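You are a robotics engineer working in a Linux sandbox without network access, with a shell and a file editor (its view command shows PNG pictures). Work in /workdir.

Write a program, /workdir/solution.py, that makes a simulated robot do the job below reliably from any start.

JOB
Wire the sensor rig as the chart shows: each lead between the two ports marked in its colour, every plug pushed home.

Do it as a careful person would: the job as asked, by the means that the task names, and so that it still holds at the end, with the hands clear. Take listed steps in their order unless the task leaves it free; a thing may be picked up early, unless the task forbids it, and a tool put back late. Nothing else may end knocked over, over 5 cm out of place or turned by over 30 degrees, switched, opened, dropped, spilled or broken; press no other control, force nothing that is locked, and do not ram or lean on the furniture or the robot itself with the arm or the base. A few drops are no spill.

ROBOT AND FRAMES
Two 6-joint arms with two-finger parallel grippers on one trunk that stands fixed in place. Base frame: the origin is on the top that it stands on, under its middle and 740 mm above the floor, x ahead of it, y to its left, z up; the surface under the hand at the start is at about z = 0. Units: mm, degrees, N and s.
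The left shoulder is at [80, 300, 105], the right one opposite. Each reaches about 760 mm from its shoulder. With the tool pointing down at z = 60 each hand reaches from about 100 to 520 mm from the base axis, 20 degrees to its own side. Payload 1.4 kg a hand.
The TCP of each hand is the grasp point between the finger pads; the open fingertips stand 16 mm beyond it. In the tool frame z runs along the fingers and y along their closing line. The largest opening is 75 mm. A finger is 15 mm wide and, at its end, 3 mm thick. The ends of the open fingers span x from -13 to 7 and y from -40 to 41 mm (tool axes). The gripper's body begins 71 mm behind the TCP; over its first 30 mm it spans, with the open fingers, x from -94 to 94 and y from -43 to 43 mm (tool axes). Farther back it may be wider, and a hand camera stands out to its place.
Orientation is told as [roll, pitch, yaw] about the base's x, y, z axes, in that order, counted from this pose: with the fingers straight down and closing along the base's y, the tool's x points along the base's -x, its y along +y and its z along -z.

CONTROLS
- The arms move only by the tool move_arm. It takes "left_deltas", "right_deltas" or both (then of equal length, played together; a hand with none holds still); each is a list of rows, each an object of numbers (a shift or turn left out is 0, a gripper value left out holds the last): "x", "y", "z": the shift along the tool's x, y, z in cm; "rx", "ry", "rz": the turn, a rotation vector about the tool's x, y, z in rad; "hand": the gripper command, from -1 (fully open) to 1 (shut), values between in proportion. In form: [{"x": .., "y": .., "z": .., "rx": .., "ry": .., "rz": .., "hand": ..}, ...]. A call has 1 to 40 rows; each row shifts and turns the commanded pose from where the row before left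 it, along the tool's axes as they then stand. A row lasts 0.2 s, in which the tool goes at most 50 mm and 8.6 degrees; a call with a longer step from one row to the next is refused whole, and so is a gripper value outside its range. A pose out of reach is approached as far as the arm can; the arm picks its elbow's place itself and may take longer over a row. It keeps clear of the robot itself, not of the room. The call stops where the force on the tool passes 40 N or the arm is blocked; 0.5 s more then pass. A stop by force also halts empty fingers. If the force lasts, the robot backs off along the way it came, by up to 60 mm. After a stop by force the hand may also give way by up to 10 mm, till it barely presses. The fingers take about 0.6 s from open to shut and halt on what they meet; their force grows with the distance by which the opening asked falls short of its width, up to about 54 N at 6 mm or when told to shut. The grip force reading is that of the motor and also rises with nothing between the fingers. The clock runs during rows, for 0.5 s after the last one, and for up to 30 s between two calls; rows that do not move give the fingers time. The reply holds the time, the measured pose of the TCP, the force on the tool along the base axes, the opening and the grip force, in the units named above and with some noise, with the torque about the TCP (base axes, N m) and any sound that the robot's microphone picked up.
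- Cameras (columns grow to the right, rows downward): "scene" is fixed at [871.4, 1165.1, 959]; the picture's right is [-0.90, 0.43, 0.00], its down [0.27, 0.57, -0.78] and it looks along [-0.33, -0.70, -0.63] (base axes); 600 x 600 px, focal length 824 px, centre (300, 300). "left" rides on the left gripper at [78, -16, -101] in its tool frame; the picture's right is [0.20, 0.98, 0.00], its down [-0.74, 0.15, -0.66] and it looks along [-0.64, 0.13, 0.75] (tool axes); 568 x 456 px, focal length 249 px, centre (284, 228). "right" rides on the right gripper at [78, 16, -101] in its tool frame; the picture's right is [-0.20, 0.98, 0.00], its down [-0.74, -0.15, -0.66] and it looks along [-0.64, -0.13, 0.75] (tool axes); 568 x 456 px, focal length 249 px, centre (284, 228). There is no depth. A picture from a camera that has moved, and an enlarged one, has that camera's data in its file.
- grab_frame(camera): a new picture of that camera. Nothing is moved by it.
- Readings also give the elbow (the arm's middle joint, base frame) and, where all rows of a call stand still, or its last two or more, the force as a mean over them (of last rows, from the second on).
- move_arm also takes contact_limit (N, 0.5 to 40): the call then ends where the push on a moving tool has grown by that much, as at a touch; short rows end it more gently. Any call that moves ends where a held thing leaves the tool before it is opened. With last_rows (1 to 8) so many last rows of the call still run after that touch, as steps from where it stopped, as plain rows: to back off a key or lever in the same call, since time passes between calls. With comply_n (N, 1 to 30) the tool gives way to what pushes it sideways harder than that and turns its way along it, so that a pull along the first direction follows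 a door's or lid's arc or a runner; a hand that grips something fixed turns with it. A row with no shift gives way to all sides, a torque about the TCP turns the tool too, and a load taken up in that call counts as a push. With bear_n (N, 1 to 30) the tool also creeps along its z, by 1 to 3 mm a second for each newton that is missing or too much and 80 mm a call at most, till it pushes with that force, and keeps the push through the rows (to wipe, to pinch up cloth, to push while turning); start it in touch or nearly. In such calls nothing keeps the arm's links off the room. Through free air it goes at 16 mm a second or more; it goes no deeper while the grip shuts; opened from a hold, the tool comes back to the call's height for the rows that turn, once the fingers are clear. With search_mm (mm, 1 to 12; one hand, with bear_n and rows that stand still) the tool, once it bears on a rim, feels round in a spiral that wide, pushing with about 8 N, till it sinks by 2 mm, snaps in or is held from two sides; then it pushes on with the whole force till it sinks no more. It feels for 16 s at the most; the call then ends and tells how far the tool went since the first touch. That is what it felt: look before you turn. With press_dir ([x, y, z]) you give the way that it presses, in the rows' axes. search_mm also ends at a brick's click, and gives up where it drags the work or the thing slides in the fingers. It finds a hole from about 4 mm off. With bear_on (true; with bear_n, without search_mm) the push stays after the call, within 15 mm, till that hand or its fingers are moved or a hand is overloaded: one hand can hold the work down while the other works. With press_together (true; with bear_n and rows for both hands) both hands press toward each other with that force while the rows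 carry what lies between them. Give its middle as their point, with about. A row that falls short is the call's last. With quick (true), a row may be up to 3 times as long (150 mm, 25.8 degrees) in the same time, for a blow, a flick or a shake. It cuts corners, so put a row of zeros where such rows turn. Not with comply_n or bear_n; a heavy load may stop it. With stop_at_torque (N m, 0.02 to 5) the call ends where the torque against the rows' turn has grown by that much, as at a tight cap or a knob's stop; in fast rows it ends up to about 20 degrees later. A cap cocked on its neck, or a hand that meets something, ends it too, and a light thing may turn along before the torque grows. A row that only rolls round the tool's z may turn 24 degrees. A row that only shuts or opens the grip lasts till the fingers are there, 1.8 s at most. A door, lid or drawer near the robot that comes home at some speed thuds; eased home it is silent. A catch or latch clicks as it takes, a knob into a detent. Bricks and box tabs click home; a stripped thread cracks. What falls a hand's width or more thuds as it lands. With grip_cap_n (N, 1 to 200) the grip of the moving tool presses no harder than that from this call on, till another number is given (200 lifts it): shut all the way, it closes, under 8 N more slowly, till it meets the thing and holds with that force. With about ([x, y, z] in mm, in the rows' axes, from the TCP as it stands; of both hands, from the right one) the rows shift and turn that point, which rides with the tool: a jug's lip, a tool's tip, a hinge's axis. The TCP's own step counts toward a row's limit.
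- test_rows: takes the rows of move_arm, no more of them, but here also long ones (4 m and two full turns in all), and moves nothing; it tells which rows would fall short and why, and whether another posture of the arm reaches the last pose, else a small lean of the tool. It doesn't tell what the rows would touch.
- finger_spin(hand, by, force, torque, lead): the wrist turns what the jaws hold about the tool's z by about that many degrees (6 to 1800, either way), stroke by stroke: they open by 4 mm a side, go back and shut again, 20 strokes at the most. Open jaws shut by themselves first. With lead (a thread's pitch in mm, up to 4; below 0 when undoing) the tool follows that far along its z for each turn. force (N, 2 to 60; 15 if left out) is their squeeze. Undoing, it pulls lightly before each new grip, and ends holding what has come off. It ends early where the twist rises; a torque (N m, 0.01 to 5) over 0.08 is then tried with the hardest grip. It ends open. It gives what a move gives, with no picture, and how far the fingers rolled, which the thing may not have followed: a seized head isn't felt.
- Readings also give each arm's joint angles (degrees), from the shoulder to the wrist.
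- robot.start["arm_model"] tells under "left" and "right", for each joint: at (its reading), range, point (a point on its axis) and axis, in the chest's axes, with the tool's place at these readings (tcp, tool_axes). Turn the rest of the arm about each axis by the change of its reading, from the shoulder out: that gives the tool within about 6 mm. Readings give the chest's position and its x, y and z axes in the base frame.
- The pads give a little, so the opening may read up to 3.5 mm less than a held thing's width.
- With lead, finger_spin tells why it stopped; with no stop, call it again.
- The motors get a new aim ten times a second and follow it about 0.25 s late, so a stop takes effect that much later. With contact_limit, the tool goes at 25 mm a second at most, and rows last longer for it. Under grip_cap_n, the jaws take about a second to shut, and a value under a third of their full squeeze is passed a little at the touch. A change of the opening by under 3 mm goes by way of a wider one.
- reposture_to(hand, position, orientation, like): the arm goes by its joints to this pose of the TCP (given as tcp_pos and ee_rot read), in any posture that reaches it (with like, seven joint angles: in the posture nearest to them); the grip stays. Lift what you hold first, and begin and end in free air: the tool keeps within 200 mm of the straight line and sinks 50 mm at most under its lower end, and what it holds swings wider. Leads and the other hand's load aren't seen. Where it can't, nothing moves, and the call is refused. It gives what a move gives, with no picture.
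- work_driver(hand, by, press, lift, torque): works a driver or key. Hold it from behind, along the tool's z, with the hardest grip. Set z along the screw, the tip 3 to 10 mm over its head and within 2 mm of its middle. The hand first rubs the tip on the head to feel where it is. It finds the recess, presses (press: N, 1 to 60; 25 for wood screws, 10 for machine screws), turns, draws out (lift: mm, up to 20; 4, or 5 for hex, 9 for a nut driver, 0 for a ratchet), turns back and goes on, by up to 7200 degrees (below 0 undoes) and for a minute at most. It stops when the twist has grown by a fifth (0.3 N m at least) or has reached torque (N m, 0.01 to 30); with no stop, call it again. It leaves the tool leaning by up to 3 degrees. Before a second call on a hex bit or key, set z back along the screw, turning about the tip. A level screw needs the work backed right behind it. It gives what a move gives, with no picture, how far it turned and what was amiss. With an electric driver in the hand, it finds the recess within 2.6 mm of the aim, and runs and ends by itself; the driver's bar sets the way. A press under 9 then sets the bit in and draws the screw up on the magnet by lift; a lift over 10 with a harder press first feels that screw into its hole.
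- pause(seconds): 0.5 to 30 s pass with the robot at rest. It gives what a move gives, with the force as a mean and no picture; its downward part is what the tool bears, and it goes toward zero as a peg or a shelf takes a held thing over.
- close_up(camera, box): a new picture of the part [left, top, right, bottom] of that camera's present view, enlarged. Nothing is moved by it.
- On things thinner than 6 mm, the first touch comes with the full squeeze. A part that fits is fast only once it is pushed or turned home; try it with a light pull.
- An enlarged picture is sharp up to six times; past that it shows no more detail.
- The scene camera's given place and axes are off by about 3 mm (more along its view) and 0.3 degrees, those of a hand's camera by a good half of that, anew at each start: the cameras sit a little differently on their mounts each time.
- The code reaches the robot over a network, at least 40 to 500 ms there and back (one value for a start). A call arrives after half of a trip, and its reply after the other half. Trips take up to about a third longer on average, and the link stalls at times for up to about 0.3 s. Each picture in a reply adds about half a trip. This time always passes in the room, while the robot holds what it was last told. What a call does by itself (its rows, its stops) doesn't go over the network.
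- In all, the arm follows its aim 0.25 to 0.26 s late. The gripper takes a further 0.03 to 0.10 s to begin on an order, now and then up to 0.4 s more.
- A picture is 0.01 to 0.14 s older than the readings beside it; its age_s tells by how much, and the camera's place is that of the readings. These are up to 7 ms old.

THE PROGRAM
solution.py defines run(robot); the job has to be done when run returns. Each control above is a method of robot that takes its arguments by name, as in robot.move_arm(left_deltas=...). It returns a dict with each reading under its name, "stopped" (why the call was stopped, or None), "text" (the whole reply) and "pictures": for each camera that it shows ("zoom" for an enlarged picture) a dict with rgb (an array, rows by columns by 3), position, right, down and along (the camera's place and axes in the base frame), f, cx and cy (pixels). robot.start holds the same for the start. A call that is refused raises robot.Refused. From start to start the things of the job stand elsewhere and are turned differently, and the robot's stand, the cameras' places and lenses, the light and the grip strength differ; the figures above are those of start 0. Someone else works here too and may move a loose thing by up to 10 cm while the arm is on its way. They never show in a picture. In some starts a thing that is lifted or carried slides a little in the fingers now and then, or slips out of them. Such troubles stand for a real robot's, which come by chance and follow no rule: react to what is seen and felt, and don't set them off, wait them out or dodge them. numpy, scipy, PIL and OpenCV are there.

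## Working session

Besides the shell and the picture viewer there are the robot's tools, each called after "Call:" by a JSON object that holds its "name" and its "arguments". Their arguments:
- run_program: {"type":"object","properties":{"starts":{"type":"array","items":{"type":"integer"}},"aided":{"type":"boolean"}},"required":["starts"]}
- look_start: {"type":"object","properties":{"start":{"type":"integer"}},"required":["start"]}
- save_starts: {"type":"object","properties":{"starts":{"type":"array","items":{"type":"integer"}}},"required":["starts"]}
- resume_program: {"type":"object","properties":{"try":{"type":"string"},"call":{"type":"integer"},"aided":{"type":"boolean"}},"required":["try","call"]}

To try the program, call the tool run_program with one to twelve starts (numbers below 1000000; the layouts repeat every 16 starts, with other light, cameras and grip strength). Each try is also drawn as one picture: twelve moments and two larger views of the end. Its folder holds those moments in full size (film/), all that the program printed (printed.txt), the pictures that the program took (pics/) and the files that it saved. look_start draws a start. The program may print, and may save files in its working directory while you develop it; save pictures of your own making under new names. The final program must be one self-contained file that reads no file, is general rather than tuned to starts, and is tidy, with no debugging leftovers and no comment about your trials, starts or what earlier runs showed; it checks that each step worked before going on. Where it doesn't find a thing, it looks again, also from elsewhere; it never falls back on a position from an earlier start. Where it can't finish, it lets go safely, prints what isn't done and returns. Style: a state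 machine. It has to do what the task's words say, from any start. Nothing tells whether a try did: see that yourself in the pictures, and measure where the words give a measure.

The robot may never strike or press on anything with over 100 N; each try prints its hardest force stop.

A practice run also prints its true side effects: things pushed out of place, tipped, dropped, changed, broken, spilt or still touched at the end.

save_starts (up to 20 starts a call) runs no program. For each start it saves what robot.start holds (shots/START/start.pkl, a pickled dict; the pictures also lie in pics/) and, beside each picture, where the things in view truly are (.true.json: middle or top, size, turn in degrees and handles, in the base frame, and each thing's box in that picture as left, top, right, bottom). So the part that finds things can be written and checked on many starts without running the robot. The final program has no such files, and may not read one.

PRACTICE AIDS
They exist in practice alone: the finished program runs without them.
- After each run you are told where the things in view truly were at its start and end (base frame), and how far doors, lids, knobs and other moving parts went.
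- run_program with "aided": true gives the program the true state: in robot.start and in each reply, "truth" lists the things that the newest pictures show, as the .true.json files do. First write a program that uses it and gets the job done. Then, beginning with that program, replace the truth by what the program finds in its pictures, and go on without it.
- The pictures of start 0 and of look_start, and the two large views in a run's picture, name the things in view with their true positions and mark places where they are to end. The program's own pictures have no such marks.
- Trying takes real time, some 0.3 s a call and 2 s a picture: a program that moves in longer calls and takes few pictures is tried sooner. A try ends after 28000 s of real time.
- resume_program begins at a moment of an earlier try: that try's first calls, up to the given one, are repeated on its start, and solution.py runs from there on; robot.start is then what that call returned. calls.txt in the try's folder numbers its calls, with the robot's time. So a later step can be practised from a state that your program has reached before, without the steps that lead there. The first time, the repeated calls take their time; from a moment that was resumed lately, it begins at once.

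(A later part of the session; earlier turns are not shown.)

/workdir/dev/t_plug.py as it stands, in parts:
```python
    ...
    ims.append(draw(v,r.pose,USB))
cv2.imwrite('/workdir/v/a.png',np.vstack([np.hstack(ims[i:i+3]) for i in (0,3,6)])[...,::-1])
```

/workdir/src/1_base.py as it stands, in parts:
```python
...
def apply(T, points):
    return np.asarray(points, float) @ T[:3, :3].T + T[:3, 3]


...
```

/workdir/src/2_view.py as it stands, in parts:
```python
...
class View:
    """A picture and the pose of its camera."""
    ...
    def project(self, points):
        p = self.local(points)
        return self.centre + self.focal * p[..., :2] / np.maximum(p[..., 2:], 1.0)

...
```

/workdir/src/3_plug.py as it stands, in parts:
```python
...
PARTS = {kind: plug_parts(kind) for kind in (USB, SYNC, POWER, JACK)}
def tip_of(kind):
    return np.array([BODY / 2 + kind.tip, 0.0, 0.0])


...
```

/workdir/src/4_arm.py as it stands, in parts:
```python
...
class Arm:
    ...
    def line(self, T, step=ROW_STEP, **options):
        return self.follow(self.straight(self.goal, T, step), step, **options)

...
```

```bash
cd /workdir; cat src/6_job.py
```

```text
# -------------------------------------------------------------------- the job

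CARRY_HEIGHT = 150.0
FIRM, LIGHT = 60.0, 1.0
UPRIGHT = (-8.0, 32.0)
# Places to look at, in turn, for a plug that the scene camera doesn't show.
SEARCH_PLACES = np.array([(-260, -90, 0), (-270, 60, 0), (250, -90, 0), (260, 60, 0), (-90, -170, 0),
                          (60, -150, 0), (-70, 20, 0), (80, 20, 0), (-420, -20, 0), (400, 20, 0),
                          (-260, -240, 0)], float)
# Views of the rig for the calibration: (x of the aim, slew, tilt).
CALIBRATION_VIEWS = [(90, -60, -25), (100, -15, 5), (60, 55, -10), (-70, 70, -25), (-110, 20, 0), (-60, -45, -10)]
# Where to try the plug next, along and across the camera's side, after it met the rim.
RETRY_STEPS = [(0, 0), (0, 0), (2, 0), (-2, 0), (0, 1.8), (0, -1.8), (4, 0), (-4, 0)]


class Job:
    """The state machine: each state is a method that returns the next state."""

    def __init__(self, robot):
        self.robot, self.sounds = robot, []
        self.arm = Arm(robot, "left", self.sounds)
        self.eyes = Eyes(robot, self.arm)
        self.room = Room(self.arm)
        self.wiring = {}
        self.colour = self.port = self.plug = self.held = self.hint = None
        self.setbacks, self.refused = {}, {}

    def run(self):
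        state = self.prepare
        while state is not None:
            state = state()

    # helpers

    @property
    def kind(self):
        return PORT_KINDS[self.port]

    @property
    def tether(self):
        """Where the lead's other end is plugged in, if it is."""
        ports = [port for port in self.wiring[self.colour] if port in self.room.standing]
        return PORTS[ports[0]] if ports else None

    def heard(self, sound):
        return any(sound in words for words in self.sounds)

    def open_ports(self):
        return [(colour, port) for colour, ports in self.wiring.items()
                for port in ports if port not in self.room.standing]

    def setback(self, state):
        """Go on with `state`, unless this lead has used up its tries for now."""
        self.setbacks[self.colour] = self.setbacks.get(self.colour, 0) + 1
        return state if self.setbacks[self.colour] % 12 else self.put_aside

    def visit(self, target, **wishes):
        pose = self.room.viewpoint(np.asarray(target, float), **wishes)
        if pose is not None:
            self.arm.travel(pose, min(CARRY_HEIGHT, pose[2, 3]), rest=1)
        return pose is not None

    def paint(self, view):
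        """Where the lead's paint shows; a half where the chart or the rig could mislead."""
        mask = paint_mask(view.rgb, self.colour).astype(np.float32)
        sheet = corners(np.array([[*-CHART_HALF - 6, 0], [*CHART_HALF + 6, 1]]))
        others = [apply(self.room.chart, sheet)]
        if self.colour == "red":
            others.append(corners(AMPLIFIER + [[-3], [3]]))
        for port, colour in self.room.standing.items():
            if colour == self.colour:
                others.append(PORTS[port] + corners(np.array([(-11, -11, -2), (11, 11, BODY + SLEEVE)])))
        for points in others:
            mask[hull_mask(view, points) > 0] *= 0.5
        return mask

    def holding(self):
        kind = self.kind
        return kind.thickness - 3.5 < self.arm.opening < kind.width + 3.0

    def see_held(self, angles, also=None):
        """Measure how the plug sits in the hand; returns the view, or None if the plug isn't seen."""
        tool = self.arm.tool()
        aim = apply(tool @ self.held, [self.kind.tip / 2 if also is not None else -3.0, 0, 0])
        view = self.eyes.look_at(self.arm.side, aim, 34 + self.kind.tip / 2 * (also is not None))
        mask = paint_mask(view.rgb, self.colour)
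        fit = fit_held_plug(view, mask, self.kind, self.arm.tool(), self.arm.opening, self.held, angles)
        if fit.quality < 0.35 and len(angles) < 5:
            fit = fit_held_plug(view, mask, self.kind, self.arm.tool(), self.arm.opening, self.held,
                                (0, 15, -15, 30, -30, 50, -50))
        if fit.quality < 0.3:
            return None
        self.held = fit.pose
        return view

    # states: getting to know the place

    def prepare(self):
        """Fold the right arm up over its foot, and open the working hand."""
        foot = np.array(self.robot.start["arm_model"]["right"]["point"][0]) * [1, 1, 0]
        facing = max(azimuth(np.array(self.robot.start["right_tcp_pos"]) - foot), 10.0)
        try:
            self.robot.reposture_to(hand="right", position=(foot + 220 * heading(facing) + 330 * UP).tolist(),
                                    orientation=[0.0, -60.0, float(facing)])
        except self.robot.Refused:
            print("The right arm stays where it is.")
        return self.find_rig

    def find_rig(self):
        arm = self.arm
        for facing, tilt in product((-25.0, -50.0, 5.0, 40.0), (-18.0, -32.0)):
            arm.travel(frame(tool_axes(facing + 180, tilt), arm.foot() + 280 * heading(facing) + 185 * UP),
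                       CARRY_HEIGHT, rest=1, opening=FULL_OPENING)
            view = self.eyes.look(arm.side)
            for rig in rig_guesses(view):
                rough = view.moved(invert(rig) @ view.pose)
                pixels = find_ports(rough, 22.0)
                if len(pixels) >= 4:
                    pixels = find_ports(refit_camera(rough, pixels), 6.0)
                if len(pixels) >= 7:
                    arm.anchor(invert(rig))
                    arm.learn(view, pixels)
                    return self.calibrate
        print("Not done: the rig was not found.")
        return None

    def calibrate(self):
        """Look at the ports from several postures, to learn where the hand truly is."""
        for x, slew, tilt in CALIBRATION_VIEWS:
            if self.visit((x, 0, TOP), distance=190, slew=slew, tilt=tilt):
                view = self.eyes.look(self.arm.side)
                pixels = find_ports(view, 16.0)
                if len(pixels) >= 4:
                    pixels = find_ports(refit_camera(view, pixels), 3.0)
                if len(pixels) >= 5:
                    self.arm.learn(view, pixels)
        if len(self.arm.sightings) < 30:
            print("Not done: the rig's ports were not seen well enough.")
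            return None
        return self.study_chart

    def study_chart(self):
        self.visit(SEARCH_PLACES[-1])
        view = self.eyes.look_at("scene", np.zeros(3), 190)
        pixels = find_ports(view, 20.0)
        if len(pixels) >= 5:
            self.eyes.scene_pose = refit_camera(view, pixels, 6.0).pose
        guess = np.array([0.0, 250.0, 0.0, 0.0, 0.0])
        middle = chart_pose(guess)[:3, 3]
        reading = read_chart(self.eyes.look_at("scene", middle, 240), guess)
        for slew in (0, 30, -30, 60):
            if reading is None and self.visit(middle, distance=380, slew=slew, tilt=-65):
                reading = read_chart(self.eyes.look(self.arm.side), guess)
        if reading is None:
            print("Not done: the chart could not be read.")
            return None
        self.wiring, self.room.chart = reading
        return self.choose

    # states: one plug

    def choose(self):
        """Take up the next open port: a lead's second end first, then lead by lead."""
        todo = [(colour, port) for colour, port in self.open_ports() if self.setbacks.get(colour, 0) < 36]
        if not todo:
            return self.finish
        self.colour, self.port = min(todo, key=lambda entry: (
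            self.setbacks.get(entry[0], 0) // 12,
            not any(port in self.room.standing for port in self.wiring[entry[0]]),
            ORDER.index(entry[0])))
        self.refused = {"grasp": [], "wall": [], "place": []}
        return self.search

    def loose_plugs(self, camera, view):
        """Each loose plug of the lead's colour that the view shows, measured in an enlarged view."""
        spots = thick_spots(view, (self.paint(view) > 0.75).astype(np.uint8), self.kind)
        spots = [spot for spot in spots if box_distance(spot, PLATE) < 380 and spot[1] < 330]
        if self.hint is not None:
            spots.sort(key=lambda spot: np.linalg.norm(spot - self.hint) > 60)
        for spot in spots[:4]:
            close = self.eyes.look_at(camera, spot, 50)
            fit = fit_loose_plug(close, self.paint(close), self.kind, spot)
            if fit.quality > 0.5:
                yield fit.pose

    def views_for_search(self):
        hint = self.hint if self.hint is not None else self.tether
        if self.hint is not None and self.visit(self.hint):
            yield self.arm.side, self.eyes.look(self.arm.side)
        yield "scene", self.eyes.look_at("scene", np.array([0.0, -40.0, 0.0]), 370)
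        hint = PORTS[self.wiring[self.colour]].mean(0) if hint is None else hint
        for place in sorted(SEARCH_PLACES, key=lambda place: np.linalg.norm(place - hint)):
            if self.visit(place):
                yield self.arm.side, self.eyes.look(self.arm.side)

    def search(self):
        for camera, view in self.views_for_search():
            best = None
            for plug in self.loose_plugs(camera, view):
                grasp = self.room.grasp(plug, self.kind, self.refused["grasp"])
                if grasp is not None and (best is None or grasp.cost < best[0]):
                    best = grasp.cost, plug
                if best is not None and (grasp is not None and grasp.usable or self.tether is not None):
                    break
            if best is not None:
                self.plug, self.hint = best[1], None
                if self.tether is None:
                    self.port = min(self.wiring[self.colour],
                                    key=lambda port: np.linalg.norm(PORTS[port] - self.plug[:3, 3]))
                return self.pick
        return self.put_aside

    def pick(self):
        arm, kind = self.arm, self.kind
        grasp = self.room.grasp(self.plug, kind, self.refused["grasp"])
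        self.hint = self.plug[:3, 3]
        for attempt in range(3):
            if attempt:
                arrived = arm.travel(grasp.above, grasp.above[2, 3] + 25, rest=1, opening=grasp.opening)
            else:
                arrived = arm.travel(grasp.above, CARRY_HEIGHT, rest=1, opening=grasp.opening)
            if not arrived:
                self.refused["grasp"].append(grasp.pose)
                return self.setback(self.search)
            arm.settle(2.0, 2)
            view = self.eyes.look_at(arm.side, self.plug[:3, 3], 48)
            fit = fit_loose_plug(view, self.paint(view), kind, self.plug[:3, 3])
            previous, grasp = grasp, fit.quality > 0.45 and self.room.grasp(fit.pose, kind, self.refused["grasp"])
            if not grasp:
                return self.setback(self.search)
            self.plug = fit.pose
            distance, angle = separation(previous.pose, grasp.pose)
            if distance < 25 and angle < 25:
                break
        path = arm.straight(arm.goal, between(grasp.above, grasp.pose, [0.5])[0])
        arm.follow(path + arm.straight(path[-1], grasp.pose, 8.0), rest=1, opening=grasp.opening)
        self.held = invert(arm.tool()) @ self.plug
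        arm.grip(0.0, FIRM)
        if self.holding():
            arm.line(shifted(grasp.above, 15 * UP), 25.0, rest=1)
        self.held = self.squared(self.held)
        if not self.holding() or self.see_held((0,)) is None:
            self.refused["grasp"].append(grasp.pose)
            arm.grip(grasp.opening)
            arm.line(grasp.above)
            return self.setback(self.search)
        self.hint = None
        return self.turn if UPRIGHT[0] < plug_angle(self.held) < 97 else self.lay_down

    def squared(self, held):
        """The plug's pose once the pads have lined it up between them."""
        across = self.kind is USB and self.arm.opening < (USB.width + USB.thickness) / 2 - 1
        return frame(euler("YX", plug_angle(held) - 90, 90 * across), held[:3, 3] * [1, 0, 1])

    def lay_down(self):
        """Lay the plug where it can be taken with the camera's side toward its tip."""
        arm = self.arm
        pose = self.room.lay_down(self.held, self.kind, self.tether, self.refused["place"])
        if pose is not None:
            self.hint = (pose @ self.held)[:3, 3]
            self.refused["place"].append(self.hint)
            low = np.linalg.norm(self.hint - arm.tool()[:3, 3]) < 250
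            arm.travel(shifted(pose, 15 * UP), 70.0 if low else CARRY_HEIGHT)
            arm.line(pose, 8.0)
        arm.grip(self.kind.width + 14)
        arm.line(shifted(arm.tool(arm.goal), 60 * UP))
        self.held = None
        return self.setback(self.search)

    def turn(self):
        """Push the plug's tip against a wall in a light grip, so that it swings upright."""
        arm = self.arm
        plan = self.room.turning(self.held, self.kind, self.tether, self.refused["wall"])
        if plan is None:
            return self.lay_down
        self.refused["wall"].append(plan.site)
        start = shifted(plan.poses[0], -8 * plan.push)
        arm.travel(start, 110.0)
        arm.settle(2.0, 2)
        if not self.holding():
            return self.lost
        arm.grip(0.0, LIGHT)
        path = list(arm.joints(plan.poses))
        force = 1.6
        leans = [arm.leaning(q, force * plan.push, plan.point) for q in path]
        arm.follow([path[0]] + path, 5.0, rest=1, lean=np.array([0 * leans[0]] + leans))
        for _ in range(3):
            behind = (plan.poses[-1] - arm.tool())[:3] @ np.r_[PINCH, 1] @ plan.push
            if behind < 3.0:
                break
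            force += 0.4 + 0.17 * behind
            arm.follow([path[-1]], 5.0, rest=1, lean=arm.leaning(path[-1], force * plan.push, plan.point))
        arm.line(shifted(plan.poses[-1], -14 * plan.push), 12.0)
        arm.grip(0.0, FIRM)
        arm.line(shifted(plan.poses[-1], 45 * UP - 25 * plan.push), rest=1)
        self.held = placed(euler("Y", 15 - plug_angle(self.held)), PINCH, PINCH) @ self.held
        if not self.holding() or self.see_held((0, 18, -15)) is None:
            return self.lost
        if UPRIGHT[0] < plug_angle(self.held) < UPRIGHT[1]:
            return self.insert
        return self.setback(self.turn if 0 < plug_angle(self.held) < 97 else self.lay_down)

    def lost(self):
        """The plug has left the grip, or sits in it so that it can't be made out."""
        if self.arm.opening > 2.0:
            return self.lay_down
        self.hint, self.held = self.arm.tool()[:3, 3] * [1, 1, 0], None
        self.arm.grip(30.0, FIRM)
        return self.setback(self.search)

    def insert(self):
        arm, kind, port = self.arm, self.kind, self.port
        tip, error, facing = tip_of(kind), np.zeros(3), None

        def tip_height():
            return apply(arm.tool() @ self.held, tip)[2] - TOP

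        for attempt, step in enumerate(RETRY_STEPS):
            poses = self.room.seatings(self.held, kind, port)
            if not poses:
                return self.setback(self.lay_down)
            home = poses[0]
            hover = shifted(home, (kind.tip + 9) * UP)
            if attempt == 0:
                arm.travel(hover, CARRY_HEIGHT, rest=1)
            else:
                arm.line(hover, rest=1)
            arm.settle(1.5, 2)
            view = self.see_held((0,), also=PORTS[port]) if self.holding() else None
            if view is None:
                return self.lost
            if not UPRIGHT[0] - 5 < plug_angle(self.held) < UPRIGHT[1] + 8:
                return self.setback(self.turn if 0 < plug_angle(self.held) < 97 else self.lay_down)
            seen = port_sightings(view, port, 4.0)
            offset = seen[0][0] - PORTS[port] if seen and seen[0][1] > 0.6 else np.zeros(3)
            home = min(self.room.seatings(self.held, kind, port) or [home], key=lambda T: separation(T, home)[1])
            ahead = heading(azimuth(home[:3, 0]))
            home = shifted(home, offset + error + step[0] * ahead + step[1] * np.cross(UP, ahead))
            point = apply(self.held, tip)
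            for height in (6.0, 3.5):
                arm.line(shifted(home, (kind.tip + height) * UP), 8.0)
                arm.settle(0.7, 2)
            arm.line(shifted(home, (kind.tip - 5) * UP), 4.0, rest=1)
            touch = tip_height()
            self.sounds.clear()
            if self.push_home(home, point, tip_height):
                return self.release
            arm.line(shifted(home, (kind.tip + 9) * UP), 12.0)
            if attempt == 0 and abs(touch) < 5:
                sight = unit(PORTS[port] - view.pose[:3, 3])
                error = sight * touch / sight[2] * [1, 1, 0] - touch * UP * -1
        return self.setback(self.lay_down)

    def push_home(self, home, point, tip_height):
        """Press the plug in, harder while it is inside the port but hasn't snapped."""
        arm, kind = self.arm, self.kind
        for force in (6.0, 14.0, 20.0, 27.0):
            depth = np.clip(4 - tip_height(), 5, kind.tip)
            q = arm.joints(shifted(home, (kind.tip - depth) * UP))
            arm.follow([q], 8.0, rest=2, lean=arm.leaning(q, -force * UP, point))
            if self.heard("snap"):
                break
            if force > 10 and tip_height() > -1.5 - 0.17 * force:
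                break
        q = arm.joints(shifted(home, max(kind.tip + tip_height(), 0) * UP))
        arm.follow([q], 20.0)
        return self.heard("snap") and not self.heard("pop")

    def release(self):
        arm = self.arm
        arm.grip(arm.opening + 14)
        arm.line(shifted(arm.tool(arm.goal), 70 * UP), 30.0)
        self.room.standing[self.port] = self.colour
        self.held = self.hint = None
        return self.choose

    def put_aside(self):
        """Leave this lead for now, with the hand empty."""
        self.setbacks[self.colour] = (self.setbacks.get(self.colour, 0) + 11) // 12 * 12 or 12
        if self.held is not None:
            self.lay_down()
        self.hint = None
        return self.choose

    def finish(self):
        self.visit(SEARCH_PLACES[-1])
        for colour, port in self.open_ports():
            print(f"Not done: the {colour} plug is not home in port {port + 1}.")
        return None


ORDER = ["blue", "yellow", "red", "green", "purple", "orange"]


def run(robot):
    Job(robot).run()
```

```bash
cd /workdir; ls runs | tail -20; for s in 0 1 2 4; do echo == $s; cat runs/018_start$s/log.txt; ls runs/018_start$s runs/018_start$s/v; done; cat mont.py
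```

```text
010_start0
011_start0
012_start0
013_start0
014_start0
015_start0
016_start0
017_start0
018_start0
018_start1
018_start10
018_start12
018_start2
018_start3
018_start4
018_start5
018_start6
018_start7
018_start8
018_start9
== 0
[   0    0.0] STATE prepare None None
[   1    1.7] STATE find_rig None None
[   2    4.0]     move [313.8 181.8 185. ] az 155 el -18 roll 0 err [1.4 0.2 0.8] 0.4deg  o 75.00 
[   4    6.4]     move [313.8 181.8 185. ] az 155 el -32 roll 0 err [ 1.2 -0.6  0.6] 0.4deg  o 75.00 
[   6    9.2]     move [240.   85.7 185. ] az 130 el -18 roll 0 err [-1.1  0.9 -1. ] 0.1deg  o 75.00 
[   7    9.2]   ports 10 reach 22.0 miss 18.30 (0.2s)
[   7    9.2]   ports 10 reach 6.0 miss 0.10 (0.1s)
[   7    9.2]   learn [-11.41, 12.17, -3.2, 0.14, 0.26, 2.13, -0.07, 0.19, 0.13, -0.19, 0.14, -0.17, 0.03, -0.07, 0.08, -0.0, 0.0, 0.0] (0.1s)
[   7    9.2] STATE calibrate None None
[   8   13.1]     move [ 67.  -17.7 131.3] az -136 el -25 roll -0 err [ 0.4 -0.1  0.3] 0.1deg  o 75.00 
[   9   13.1]   ports 6 reach 16.0 miss 1.80 (0.1s)
[   9   13.1]   ports 6 reach 3.0 miss 0.00 (0.1s)
[   9   13.1]   learn [-12.42, 15.37, -2.79, 0.08, 0.56, 1.41, -0.05, 0.14, 0.04, -0.02, 0.07, 0.6, 0.32, -0.14, -0.03, 0.01, 0.04, -0.0] (0.1s)
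[  10   16.8]     move [ 97.9  14.3 134.6] az -94 el 0 roll -0 err [-0.3 -1.   0.2] 0.1deg  o 75.00 
[  11   16.8]   ports 10 reach 16.0 miss 4.70 (0.2s)
[  11   16.8]   ports 10 reach 3.0 miss 0.00 (0.2s)
[  11   16.8]   learn [-13.41, 23.75, -3.86, 0.79, 0.66, -0.66, -0.01, 0.3, -0.13, 0.37, 0.5, 2.74, -0.86, 1.31, -0.38, -0.05, 0.01, 0.03] (0.1s)
[  12   21.7]     move [ 62.4  -3.8 135.6] az -14 el -10 roll 0 err [ 0.9 -0.2 -1. ] 0.6deg  o 75.00 
[  13   21.7]   ports 11 reach 16.0 miss 1.70 (0.3s)
[  13   21.7]   ports 11 reach 3.0 miss 0.10 (0.2s)
[  13   21.7]   learn [-13.36, 25.62, -3.47, 0.84, 0.67, -0.69, -0.0, 0.28, -0.17, 0.58, 0.55, 2.7, -0.8, 0.36, -0.91, -0.07, -0.03, -0.01] (0.1s)
[  14   25.7]     move [-42.    7.6 131.3] az 21 el -25 roll 0 err [ 2.  -0.2  0.1] 0.5deg  o 75.00 
[  15   25.7]   ports 3 reach 16.0 miss 0.70 (0.1s)
[  16   29.4]     move [-109.    -4.4  135.6] az -34 el -10 roll 0 err [ 1.4 -1.6  0.3] 0.2deg  o 75.00 
[  17   29.4]   ports 4 reach 16.0 miss 1.30 (0.1s)
[  17   29.4]   ports 4 reach 3.0 miss 0.00 (0.1s)
[  18   33.5]     move [-63.6  -2.7 135.6] az -100 el -10 roll -0 err [-1.5 -0.9 -1.2] 0.2deg  o 75.00 
[  19   33.5]   ports 11 reach 16.0 miss 1.40 (0.2s)
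[  19   33.5]   ports 11 reach 3.0 miss 0.10 (0.2s)
[  19   33.5]   learn [-12.57, 24.14, -3.58, 0.72, 0.51, -0.85, -0.0, 0.45, -0.38, 0.42, 0.61, 2.86, -0.68, 0.32, -0.9, -0.04, 0.01, 0.02] (0.1s)
[  19   33.5] STATE study_chart None None
[  20   38.5]     move [-238.4 -243.6  134.9] az -8 el -10 roll 0 err [1.  0.8 1.1] 0.4deg  o 75.00 
[  21   38.5]   ports 12 reach 20.0 miss 4.90 (0.2s)
[  22   38.5]   chart None
[  23   44.1]     move [ 74.8  -0.9 217.3] az -75 el -65 roll 0 err [-0.9 -0.2  1.1] 0.2deg  o 75.00 
[  24   44.1]   chart None
[  25   47.4]     move [190.2  70.2 217.4] az -45 el -65 roll 0 err [ 0.3 -1.1 -0.3] 0.3deg  o 75.00 
[  26   47.4]   chart None
[  27   52.0]     move [-56.6  14.8 214.8] az -105 el -65 roll 0 err [ 0.1 -0.4 -1.2] 0.4deg  o 75.00 
[  28   52.0]   chart None
[  29   56.8]     move [175.3  83.3 214.8] az -45 el -65 roll 0 err [ 0.1 -1.  -0.4] 0.3deg  o 75.00 
[  30   56.8]   chart None
runs/018_start0:
calls.txt
film
film.png
log.txt
moves.pkl
pics
printed.txt
solution.py
st
start.pkl
v

runs/018_start0/v:
0003.pkl
0005.pkl
0007.pkl
0009.pkl
0011.pkl
0013.pkl
0015.pkl
0017.pkl
0019.pkl
0021.pkl
0022.pkl
0024.pkl
0026.pkl
0028.pkl
0030.pkl
== 1
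[   0    0.0] STATE prepare None None
[   1    1.5] STATE find_rig None None
[   2    3.8]     move [313.7 181.6 184.9] az 155 el -18 roll 0 err [ 0.7 -1.3  0.6] 0.5deg  o 75.20 
[   4    5.7]     move [313.7 181.6 184.9] az 155 el -32 roll 0 err [ 0.  -0.5  1.6] 0.2deg  o 75.20 
[   6    8.1]     move [239.9  85.5 184.9] az 130 el -18 roll 0 err [-0.2 -0.  -0.4] 0.3deg  o 75.20 
[   8   10.2]     move [239.9  85.5 184.9] az 130 el -32 roll 0 err [-0.5 -0.   0.8] 0.6deg  o 75.20 
[  10   13.3]     move [338.9 324.4 184.9] az -175 el -18 roll 0 err [-0.5  1.2 -0.3] 0.3deg  o 75.20 
[  12   15.3]     move [338.9 324.4 184.9] az -175 el -32 roll 0 err [0.8 0.6 1.1] 0.2deg  o 75.20 
[  14   17.9]     move [274.4 480.  184.9] az -140 el -18 roll 0 err [ 0.6 -2.4 -0.5] 0.2deg  o 75.20 
[  16   20.0]     move [274.4 480.  184.9] az -140 el -32 roll 0 err [ 1.2 -0.4 -0.1] 0.2deg  o 75.20 
runs/018_start1:
calls.txt
film
film.png
log.txt
moves.pkl
pics
printed.txt
solution.py
st
start.pkl
v

runs/018_start1/v:
0003.pkl
0005.pkl
0007.pkl
0009.pkl
0011.pkl
0013.pkl
0015.pkl
0017.pkl
== 2
[   0    0.0] STATE prepare None None
[   1    1.3] STATE find_rig None None
[   2    3.6]     move [313.5 181.6 185.1] az 155 el -18 roll 0 err [ 0.4 -1.6  0.5] 0.3deg  o 75.20 
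[   4    6.1]     move [313.5 181.6 185.1] az 155 el -32 roll 0 err [ 0.  -0.3 -0.5] 0.2deg  o 75.20 
[   6    9.1]     move [239.8  85.5 185.1] az 130 el -18 roll 0 err [-0.3  0.4  0.2] 0.1deg  o 75.20 
[   7    9.1]   ports 6 reach 22.0 miss 16.60 (0.2s)
[   7    9.1]   ports 10 reach 6.0 miss 0.40 (0.1s)
[   7    9.1]   learn [-16.91, 14.79, -5.88, 0.4, -1.31, 0.72, -0.1, 0.13, 0.07, -0.47, -1.66, 1.01, 0.06, -0.13, 0.13, 0.0, -0.03, -0.05] (0.1s)
[   7    9.1] STATE calibrate None None
[   8   13.2]     move [ 67.2 -18.1 131.4] az -136 el -25 roll -0 err [-0.6 -0.5  2.1] 0.5deg  o 75.20 
[   9   13.2]   ports 6 reach 16.0 miss 13.00 (0.2s)
[   9   13.2]   ports 6 reach 3.0 miss 0.10 (0.1s)
[   9   13.2]   learn [-27.68, 18.34, -3.99, 0.11, 0.65, -1.02, -0.11, 0.01, -0.74, -0.48, -3.16, 3.23, 0.98, -0.5, -0.48, 0.1, 0.14, 0.0] (0.2s)
[  10   17.4]     move [ 98.4  14.3 134.8] az -96 el 0 roll -0 err [-0.4  0.1  0.8] 0.1deg  o 75.20 
[  11   17.4]   ports 9 reach 16.0 miss 2.50 (0.3s)
[  11   17.4]   ports 9 reach 3.0 miss 0.10 (0.2s)
[  11   17.4]   learn [-27.22, 20.26, -6.95, 0.61, 0.44, -1.78, -0.1, 0.59, -1.51, -0.03, -2.95, 4.01, 0.18, 1.28, -1.0, 0.04, 0.19, 0.08] (0.1s)
[  12   22.4]     move [ 62.3  -3.8 135.7] az -14 el -10 roll 0 err [ 0.7  0.4 -0.9] 0.2deg  o 75.20 
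[  13   22.4]   ports 10 reach 16.0 miss 2.70 (0.2s)
[  13   22.4]   ports 10 reach 3.0 miss 0.10 (0.2s)
[  13   22.4]   learn [-27.31, 22.48, -6.07, 0.89, 0.4, -1.52, -0.09, 0.6, -1.38, 0.14, -2.98, 3.76, 0.07, 0.7, -1.68, 0.1, 0.19, 0.1] (0.1s)
[  14   26.2]     move [-41.9   7.2 131.5] az 20 el -25 roll 0 err [ 0.8 -0.4  1.2] 0.3deg  o 75.20 
[  15   26.2]   ports 3 reach 16.0 miss 1.30 (0.1s)
[  16   30.1]     move [-109.1   -4.4  135.7] az -35 el -10 roll 0 err [ 0.2 -0.2  0.5] 0.2deg  o 75.20 
[  17   30.1]   ports 4 reach 16.0 miss 1.70 (0.1s)
[  17   30.1]   ports 4 reach 3.0 miss 0.00 (0.1s)
[  18   34.1]     move [-63.6  -2.7 135.7] az -101 el -10 roll -0 err [-1.  -0.3 -1.5] 0.4deg  o 75.20 
[  19   34.1]   ports 11 reach 16.0 miss 1.40 (0.2s)
[  19   34.1]   ports 11 reach 3.0 miss 0.10 (0.2s)
[  19   34.1]   learn [-26.52, 21.59, -5.19, 0.77, 0.3, -1.82, -0.09, 0.68, -1.28, -0.23, -2.91, 4.02, 0.23, 0.56, -1.5, 0.1, 0.26, 0.13] (0.1s)
[  19   34.1] STATE study_chart None None
[  20   39.4]     move [-238.5 -244.1  135. ] az -9 el -10 roll 0 err [ 0.7 -0.7  0.6] 0.2deg  o 75.20 
[  21   39.4]   ports 11 reach 20.0 miss 9.90 (0.4s)
[  22   39.4]   chart ({'red': [2, 8], 'orange': [5, 11], 'yellow': [1, 7], 'green': [4, 9], 'blue': [3, 6], 'purple': [0, 10]}, '[103.5 255.4 126.5] az 10 el 0 roll 61')
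[  22   39.4] STATE choose None None
runs/018_start2:
calls.txt
film
film.png
log.txt
moves.pkl
pics
printed.txt
solution.py
st
start.pkl
v

runs/018_start2/v:
0003.pkl
0005.pkl
0007.pkl
0009.pkl
0011.pkl
0013.pkl
0015.pkl
0017.pkl
0019.pkl
0021.pkl
0022.pkl
== 4
[   0    0.0] STATE prepare None None
[   1    1.6] STATE find_rig None None
[   2    3.8]     move [313.8 181.8 185. ] az 155 el -18 roll 0 err [ 0.8 -1.6 -0.3] 0.2deg  o 75.30 
[   4    6.2]     move [313.8 181.8 185. ] az 155 el -32 roll 0 err [ 0.5 -0.5  0.5] 0.2deg  o 75.30 
[   6    9.0]     move [240.   85.6 185. ] az 130 el -18 roll 0 err [-0.4  1.7  0. ] 0.2deg  o 75.30 
[   7    9.0]   ports 10 reach 22.0 miss 19.30 (0.2s)
[   7    9.0]   ports 8 reach 6.0 miss 0.10 (0.2s)
[   7    9.0]   learn [-14.15, 13.03, -3.29, 0.01, 0.01, 2.71, -0.1, 0.31, 0.24, -0.08, -0.08, 0.04, 0.04, -0.07, 0.09, 0.0, -0.0, -0.01] (0.2s)
[   7    9.0] STATE calibrate None None
[   8   13.1]     move [ 66.6 -17.2 131.3] az -138 el -25 roll -0 err [0.2 0.6 0.7] 0.2deg  o 75.30 
[   9   13.1]   ports 5 reach 16.0 miss 4.30 (0.2s)
[   9   13.1]   ports 5 reach 3.0 miss 0.10 (0.1s)
[   9   13.1]   learn [-13.68, 20.65, -2.57, 0.4, 0.14, 2.29, -0.06, -0.1, 0.52, 0.66, -0.11, 0.47, 0.65, 0.01, 0.3, -0.01, 0.08, 0.01] (0.1s)
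[  10   17.0]     move [ 98.1  14.3 134.6] az -95 el 0 roll -0 err [ 0.2 -0.1  0.1] 0.3deg  o 75.30 
[  11   17.0]   ports 9 reach 16.0 miss 3.50 (0.2s)
[  11   17.0]   ports 9 reach 3.0 miss 0.20 (0.2s)
[  11   17.0]   learn [-13.99, 25.65, -4.11, 0.87, 0.18, 0.58, -0.03, 0.17, 0.16, 0.97, 0.2, 2.16, -0.01, 1.39, 0.52, -0.09, 0.1, 0.04] (0.1s)
[  12   21.9]     move [ 62.4  -3.7 135.6] az -14 el -10 roll 0 err [ 1.   0.8 -0.2] 0.4deg  o 75.30 
[  13   21.9]   ports 10 reach 16.0 miss 1.90 (0.2s)
[  13   21.9]   ports 10 reach 3.0 miss 0.20 (0.2s)
[  13   21.9]   learn [-14.26, 27.12, -3.68, 0.88, 0.26, 0.5, -0.03, 0.18, 0.08, 1.17, 0.22, 2.2, -0.03, 0.54, 0.28, -0.13, 0.05, 0.0] (0.1s)
[  14   25.4]     move [-42.    7.6 131.3] az 21 el -25 roll 0 err [ 0.6 -0.2  0.1] 0.4deg  o 75.30 
[  15   25.4]   ports 3 reach 16.0 miss 0.70 (0.2s)
[  16   28.8]     move [-116.2   -1.1  135.5] az -19 el -5 roll 0 err [ 0.5 -0.3  0.8] 0.6deg  o 75.30 
[  17   28.8]   ports 4 reach 16.0 miss 1.80 (0.1s)
[  17   28.8]   ports 4 reach 3.0 miss 0.10 (0.1s)
[  18   33.2]     move [-63.6  -2.6 135.6] az -100 el -10 roll -0 err [-0.7 -1.6 -1.3] 0.5deg  o 75.30 
[  19   33.2]   ports 11 reach 16.0 miss 2.30 (0.3s)
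[  19   33.2]   ports 11 reach 3.0 miss 0.10 (0.2s)
[  19   33.2]   learn [-12.85, 24.89, -3.93, 0.6, 0.04, 0.17, -0.02, 0.33, -0.15, 0.85, 0.34, 2.52, 0.23, 0.43, 0.4, -0.07, 0.14, 0.05] (0.1s)
[  19   33.2] STATE study_chart None None
[  20   38.4]     move [-238.5 -243.5  134.9] az -8 el -10 roll 0 err [ 1.5 -0.   1.4] 0.4deg  o 75.30 
[  21   38.4]   ports 12 reach 20.0 miss 6.50 (0.2s)
[  22   38.4]   chart ({'red': [2, 8], 'orange': [5, 11], 'yellow': [1, 7], 'green': [4, 9], 'blue': [3, 6], 'purple': [0, 10]}, '[ 22.6 286.3 137.5] az 11 el 0 roll 65')
[  22   38.4] STATE choose None None
runs/018_start4:
calls.txt
film
film.png
log.txt
moves.pkl
pics
printed.txt
solution.py
st
start.pkl
v

runs/018_start4/v:
0003.pkl
0005.pkl
0007.pkl
0009.pkl
0011.pkl
0013.pkl
0015.pkl
0017.pkl
0019.pkl
0021.pkl
0022.pkl
#!/usr/bin/env python3
"""mont.py out cols scale files..."""
import sys, cv2, numpy as np, os
out, cols, sc = sys.argv[1], int(sys.argv[2]), float(sys.argv[3])
fs = sys.argv[4:]
ims = [cv2.imread(f) for f in fs]
ims = [cv2.resize(i, None, fx=sc, fy=sc, interpolation=cv2.INTER_AREA if sc < 1 else cv2.INTER_CUBIC) for i in ims]
H = max(i.shape[0] for i in ims); W = max(i.shape[1] for i in ims)
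rows = (len(ims) + cols - 1) // cols
M = np.zeros((rows * H, cols * W, 3), np.uint8)
for k, i in enumerate(ims):
    i = i.copy(); cv2.putText(i, os.path.basename(fs[k])[:-4], (4, 14), 0, 0.45, (0, 255, 255), 1)
    M[k // cols * H:k // cols * H + i.shape[0], k % cols * W:k % cols * W + i.shape[1]] = i
cv2.imwrite(out, M)
```

```bash
cd /workdir; cat dev/t_base.py; cat > dev/vw.py <<'E'
"""helpers: load the program's source and saved views"""
import glob, pickle, os, sys, cv2, numpy as np
np.set_printoptions(precision=2, suppress=True, linewidth=200)
exec(''.join(open(f).read() for f in sorted(glob.glob('/workdir/src/[0-9]*.py'))))
def rd(run):
    if os.path.isdir(run): return run
    a, b = run.split('_'); return f'/workdir/runs/{int(a):03d}_start{b}'
def load(run, n):
    d = pickle.load(open(f'{rd(run)}/v/{n:04d}.pkl', 'rb'))
    v = View(cv2.imdecode(d['png'], 1), d['pose'], d['focal'], d['centre']); v.d = d; v.n = n
    return v
def numbers(run): return sorted(int(os.path.basename(f)[:4]) for f in glob.glob(rd(run) + '/v/*.pkl'))
def sheet(ims, cols, out='/workdir/v/a.png', labels=None, h=None):
    if h: ims = [cv2.resize(i, None, fx=h / i.shape[0], fy=h / i.shape[0], interpolation=cv2.INTER_AREA) for i in ims]
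    H = max(i.shape[0] for i in ims); W = max(i.shape[1] for i in ims); rows = (len(ims) + cols - 1) // cols
    M = np.zeros((rows * H, cols * W, 3), np.uint8)
    for k, i in enumerate(ims):
        i = np.ascontiguousarray(i if i.ndim == 3 else cv2.cvtColor(i, cv2.COLOR_GRAY2RGB))
        if labels: cv2.putText(i, str(labels[k]), (4, 14), 0, 0.5, (0, 0, 0), 3); cv2.putText(i, str(labels[k]), (4, 14), 0, 0.5, (255, 255, 0), 1)
        M[k // cols * H:k // cols * H + i.shape[0], k % cols * W:k % cols * W + i.shape[1]] = i
    cv2.imwrite(out, M[..., ::-1])
def draw(im, v, pose, kind, col=(255, 255, 255)):
    for part in PARTS[kind]:
        hull = cv2.convexHull((v.project(apply(pose, part)) * 16).astype(np.int32)); cv2.polylines(im, [hull], True, col, 1, cv2.LINE_AA, 4)
    t = v.project(apply(pose, [[15, 0, 0], tip_of(kind)])) * 16; cv2.line(im, tuple(t[0].astype(int)), tuple(t[1].astype(int)), col, 1, cv2.LINE_AA, 4)
if __name__ == '__main__':
    # vw.py cols height run:n,n,n run:n-m ...
    cols, h = int(sys.argv[1]), int(sys.argv[2]); ims, labels = [], []
    for a in sys.argv[3:]:
        run, ns = a.split(':'); al = numbers(run)
        for part in ns.split(','):
            sel = [n for n in al if int(part.split('-')[0]) <= n <= int(part.split('-')[-1])]
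            for n in sel:
                v = load(run, n); im = v.rgb.copy(); ims.append(im); labels.append(f'{run}:{n}')
    sheet(ims, cols, labels=labels, h=h)
E
python3 dev/vw.py 4 330 18_1:3-9 18_5:3-9 18_0:22-28
```

```text
import pickle,time,sys,glob
src=''.join(open(f'/workdir/src/{n}').read() for n in ('1_base.py','2_view.py','4_arm.py')); exec(src)
np.set_printoptions(precision=2, suppress=True, linewidth=160)
class R: pass
for s in range(16):
    r=R(); r.start=pickle.load(open(f'/workdir/shots/{s}/start.pkl','rb'))
    A=Arm(r,'left',[]); E=Eyes(r,A); B=Arm(r,'right',[])
    if s==0:
        print(A.q,r.start['left_joint angles'],B.q,r.start['right_joint angles'])
        q=np.random.uniform(A.chain.low,A.chain.high,(1000,6)); q[:,1]=abs(q[:,1])*.5+10; q[:,2]=np.clip(q[:,2],24,130)
        T=A.chain.forward(q); q2=A.chain.inverse(T); print(np.percentile(abs(q2-q).max(1),[50,90,99]), np.percentile(np.abs(A.chain.forward(q2)-T)[:,:3,3].max(1),[50,90,99]))
        print(A.mount, E.gains)
    t=time.time(); out=[]
    for cam in ('left','scene'):
        V=E.view_of(cam,r.start['pictures'][cam])
        for G in rig_guesses(V):
            W=V.moved(invert(G)@V.pose); px=find_ports(W,22)
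            out.append((cam,G[:2,3].round().tolist(),round(azimuth(G[:3,0])),len(px)))
    print(s,out,round(time.time()-t,1))
```

View /workdir/v/a.png

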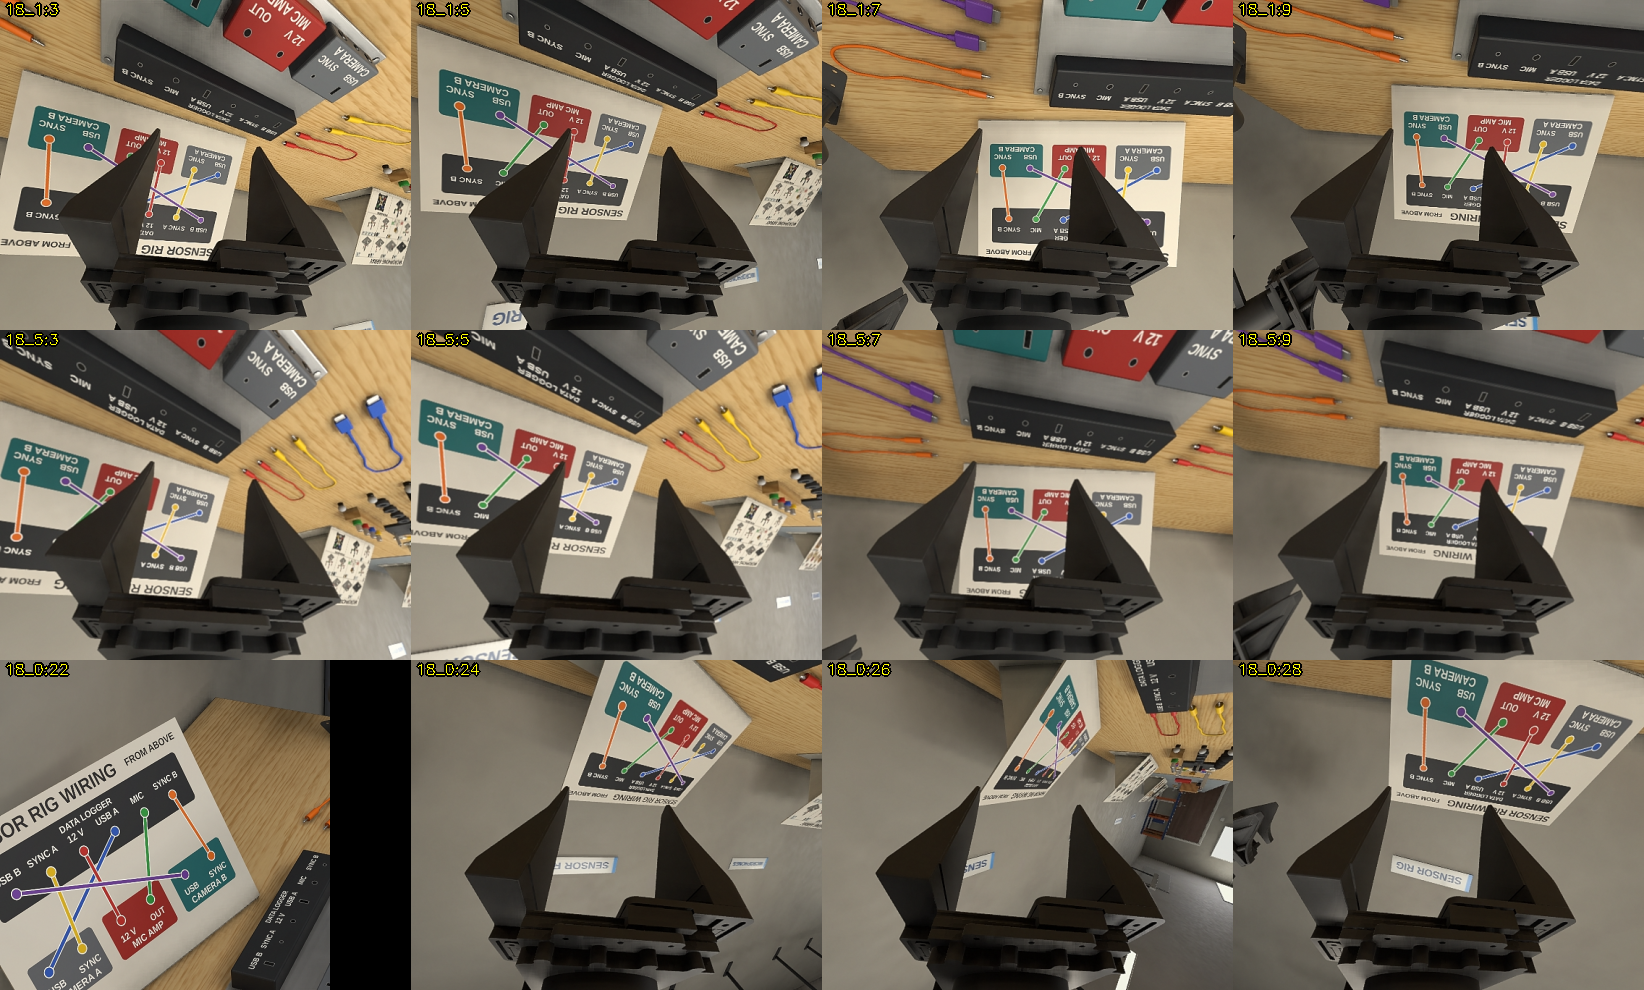

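```bash
cd /workdir; python3 dev/t_base.py; cat shots/0/pics/*scene*.true.json | head -c 1500; ls shots/0/pics
```

```text
[ 0.4  25.74 73.85 81.71 89.69  0.39] [0.4, 25.8, 0.0, 73.8, 81.8, 89.7, 0.3] [ -11.95   31.35   98.81 -129.07   89.88 -168.47] [12.0, 25.8, 0.0, 72.5, 82.7, 89.9, 11.6]
[0.02 0.07 0.21] [0.04 0.07 0.08]
[[   0.2    -0.74   -0.64   78.  ]
 [   0.98    0.15    0.13  -16.  ]
 [   0.     -0.66    0.75 -101.  ]
 [   0.      0.      0.      1.  ]] {'scene': array([1.  , 1.  , 0.98]), 'left': array([1.  , 1.  , 0.97])}
0 [('scene', [356.0, 199.0], -126, 3)] 0.4
1 [] 0.1
2 [('scene', [578.0, -75.0], -126, 0), ('scene', [402.0, 190.0], -136, 7)] 0.8
3 [('scene', [367.0, 195.0], -132, 7)] 0.4
4 [] 0.1
5 [] 0.1
6 [('scene', [595.0, -25.0], -123, 0)] 0.4
7 [] 0.1
8 [] 0.1
9 [('scene', [393.0, 197.0], -131, 4)] 0.4
10 [('scene', [679.0, -27.0], -141, 3), ('scene', [376.0, 187.0], -128, 9)] 0.8
11 [('scene', [300.0, 116.0], -130, 6)] 0.4
12 [('scene', [586.0, -48.0], -132, 3), ('scene', [396.0, 209.0], -125, 4)] 0.7
13 [] 0.1
14 [('scene', [391.0, 202.0], -135, 6)] 0.4
15 [('scene', [320.0, 141.0], -134, 9)] 0.4
{"time_s": 0.0, "things": [{"name": "blue lead", "centre": [433.0, 585.0, 3.0], "corners": [[386.0, 502.0, 5.0], [425.0, 490.0, 5.0], [471.0, 651.0, 2.0], [439.0, 663.0, 2.0]], "top_z": 5.0, "box": [379, 456, 438, 563]}, {"name": "blue plug", "centre": [380.0, 481.0, 5.0], "size": [17.0, 10.0, 49.0], "yaw": -18.0, "tilt": 90, "foot_top_z": [0.0, 10.0], "box": [395, 432, 410, 458]}, {"name": "blue plug", "centre": [418.0, 469.0, 5.0], "size": [17.0, 10.0, 49.0], "yaw": -18.0, "tilt": 90, "foot_top_z": [0.0, 10.0], "box": [369, 434, 384, 461]}, {"name": "yellow lead", "centre": [617.0, 454.0, 3.0], "corners": [[546.0, 391.0, 5.0], [578.0, 367.0, 5.0], [675.0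, 508.0, 2.0], [652.0, 529.0, 2.0]], "top_z": 6.0, "box": [223, 436, 278, 539]}, {"name": "yellow plug", "centre": [531.0, 371.0, 6.0], "size": [11.0, 11.0, 54.0], "yaw": -37.0, "tilt": 90, "foot_top_z": [0.0, 11.0], "box": [275, 414, 286, 441]}, {"name": "yellow plug", "centre": [563.0, 347.0, 6.0], "size": [11.0, 11.0, 54.0], "yaw": -37.0, "tilt": 90, "foot_top_z": [0.0, 11.0], "box": [250, 411, 261, 438]}, {"name": "red lead", "centre": [678.0, 392.0, 3.0], "corners": [[599.0, 338.0, 6.0], [628.0, 310.0, 6.0], [745.0, 439.0, 2.0], [721.0, 459.0, 2.0]], "top_z": 6.0, "box": [159, 421, 232, 520]}, {"name": "red plug", "centre": [584.0, 321.0, 6.0], "size": [12.0, 12.0, 50.0], "yaw": -43.0, "tilt": 90, "foot_top_z": [0.0, 12.0], "box": [229, 405, 244, 428]}, {"name": "red plug", "centre": [613.0, 294.0, 6.0], "size": [12.0, 000_left.json
000_left.png
000_left.true.json
000_right.json
000_right.png
000_right.true.json
000_scene.json
000_scene.png
000_scene.true.json
```

```bash
cd /workdir; python3 dev/vw.py 4 330 18_0:7-21 18_3:22-28
```

```text
(no output)
```

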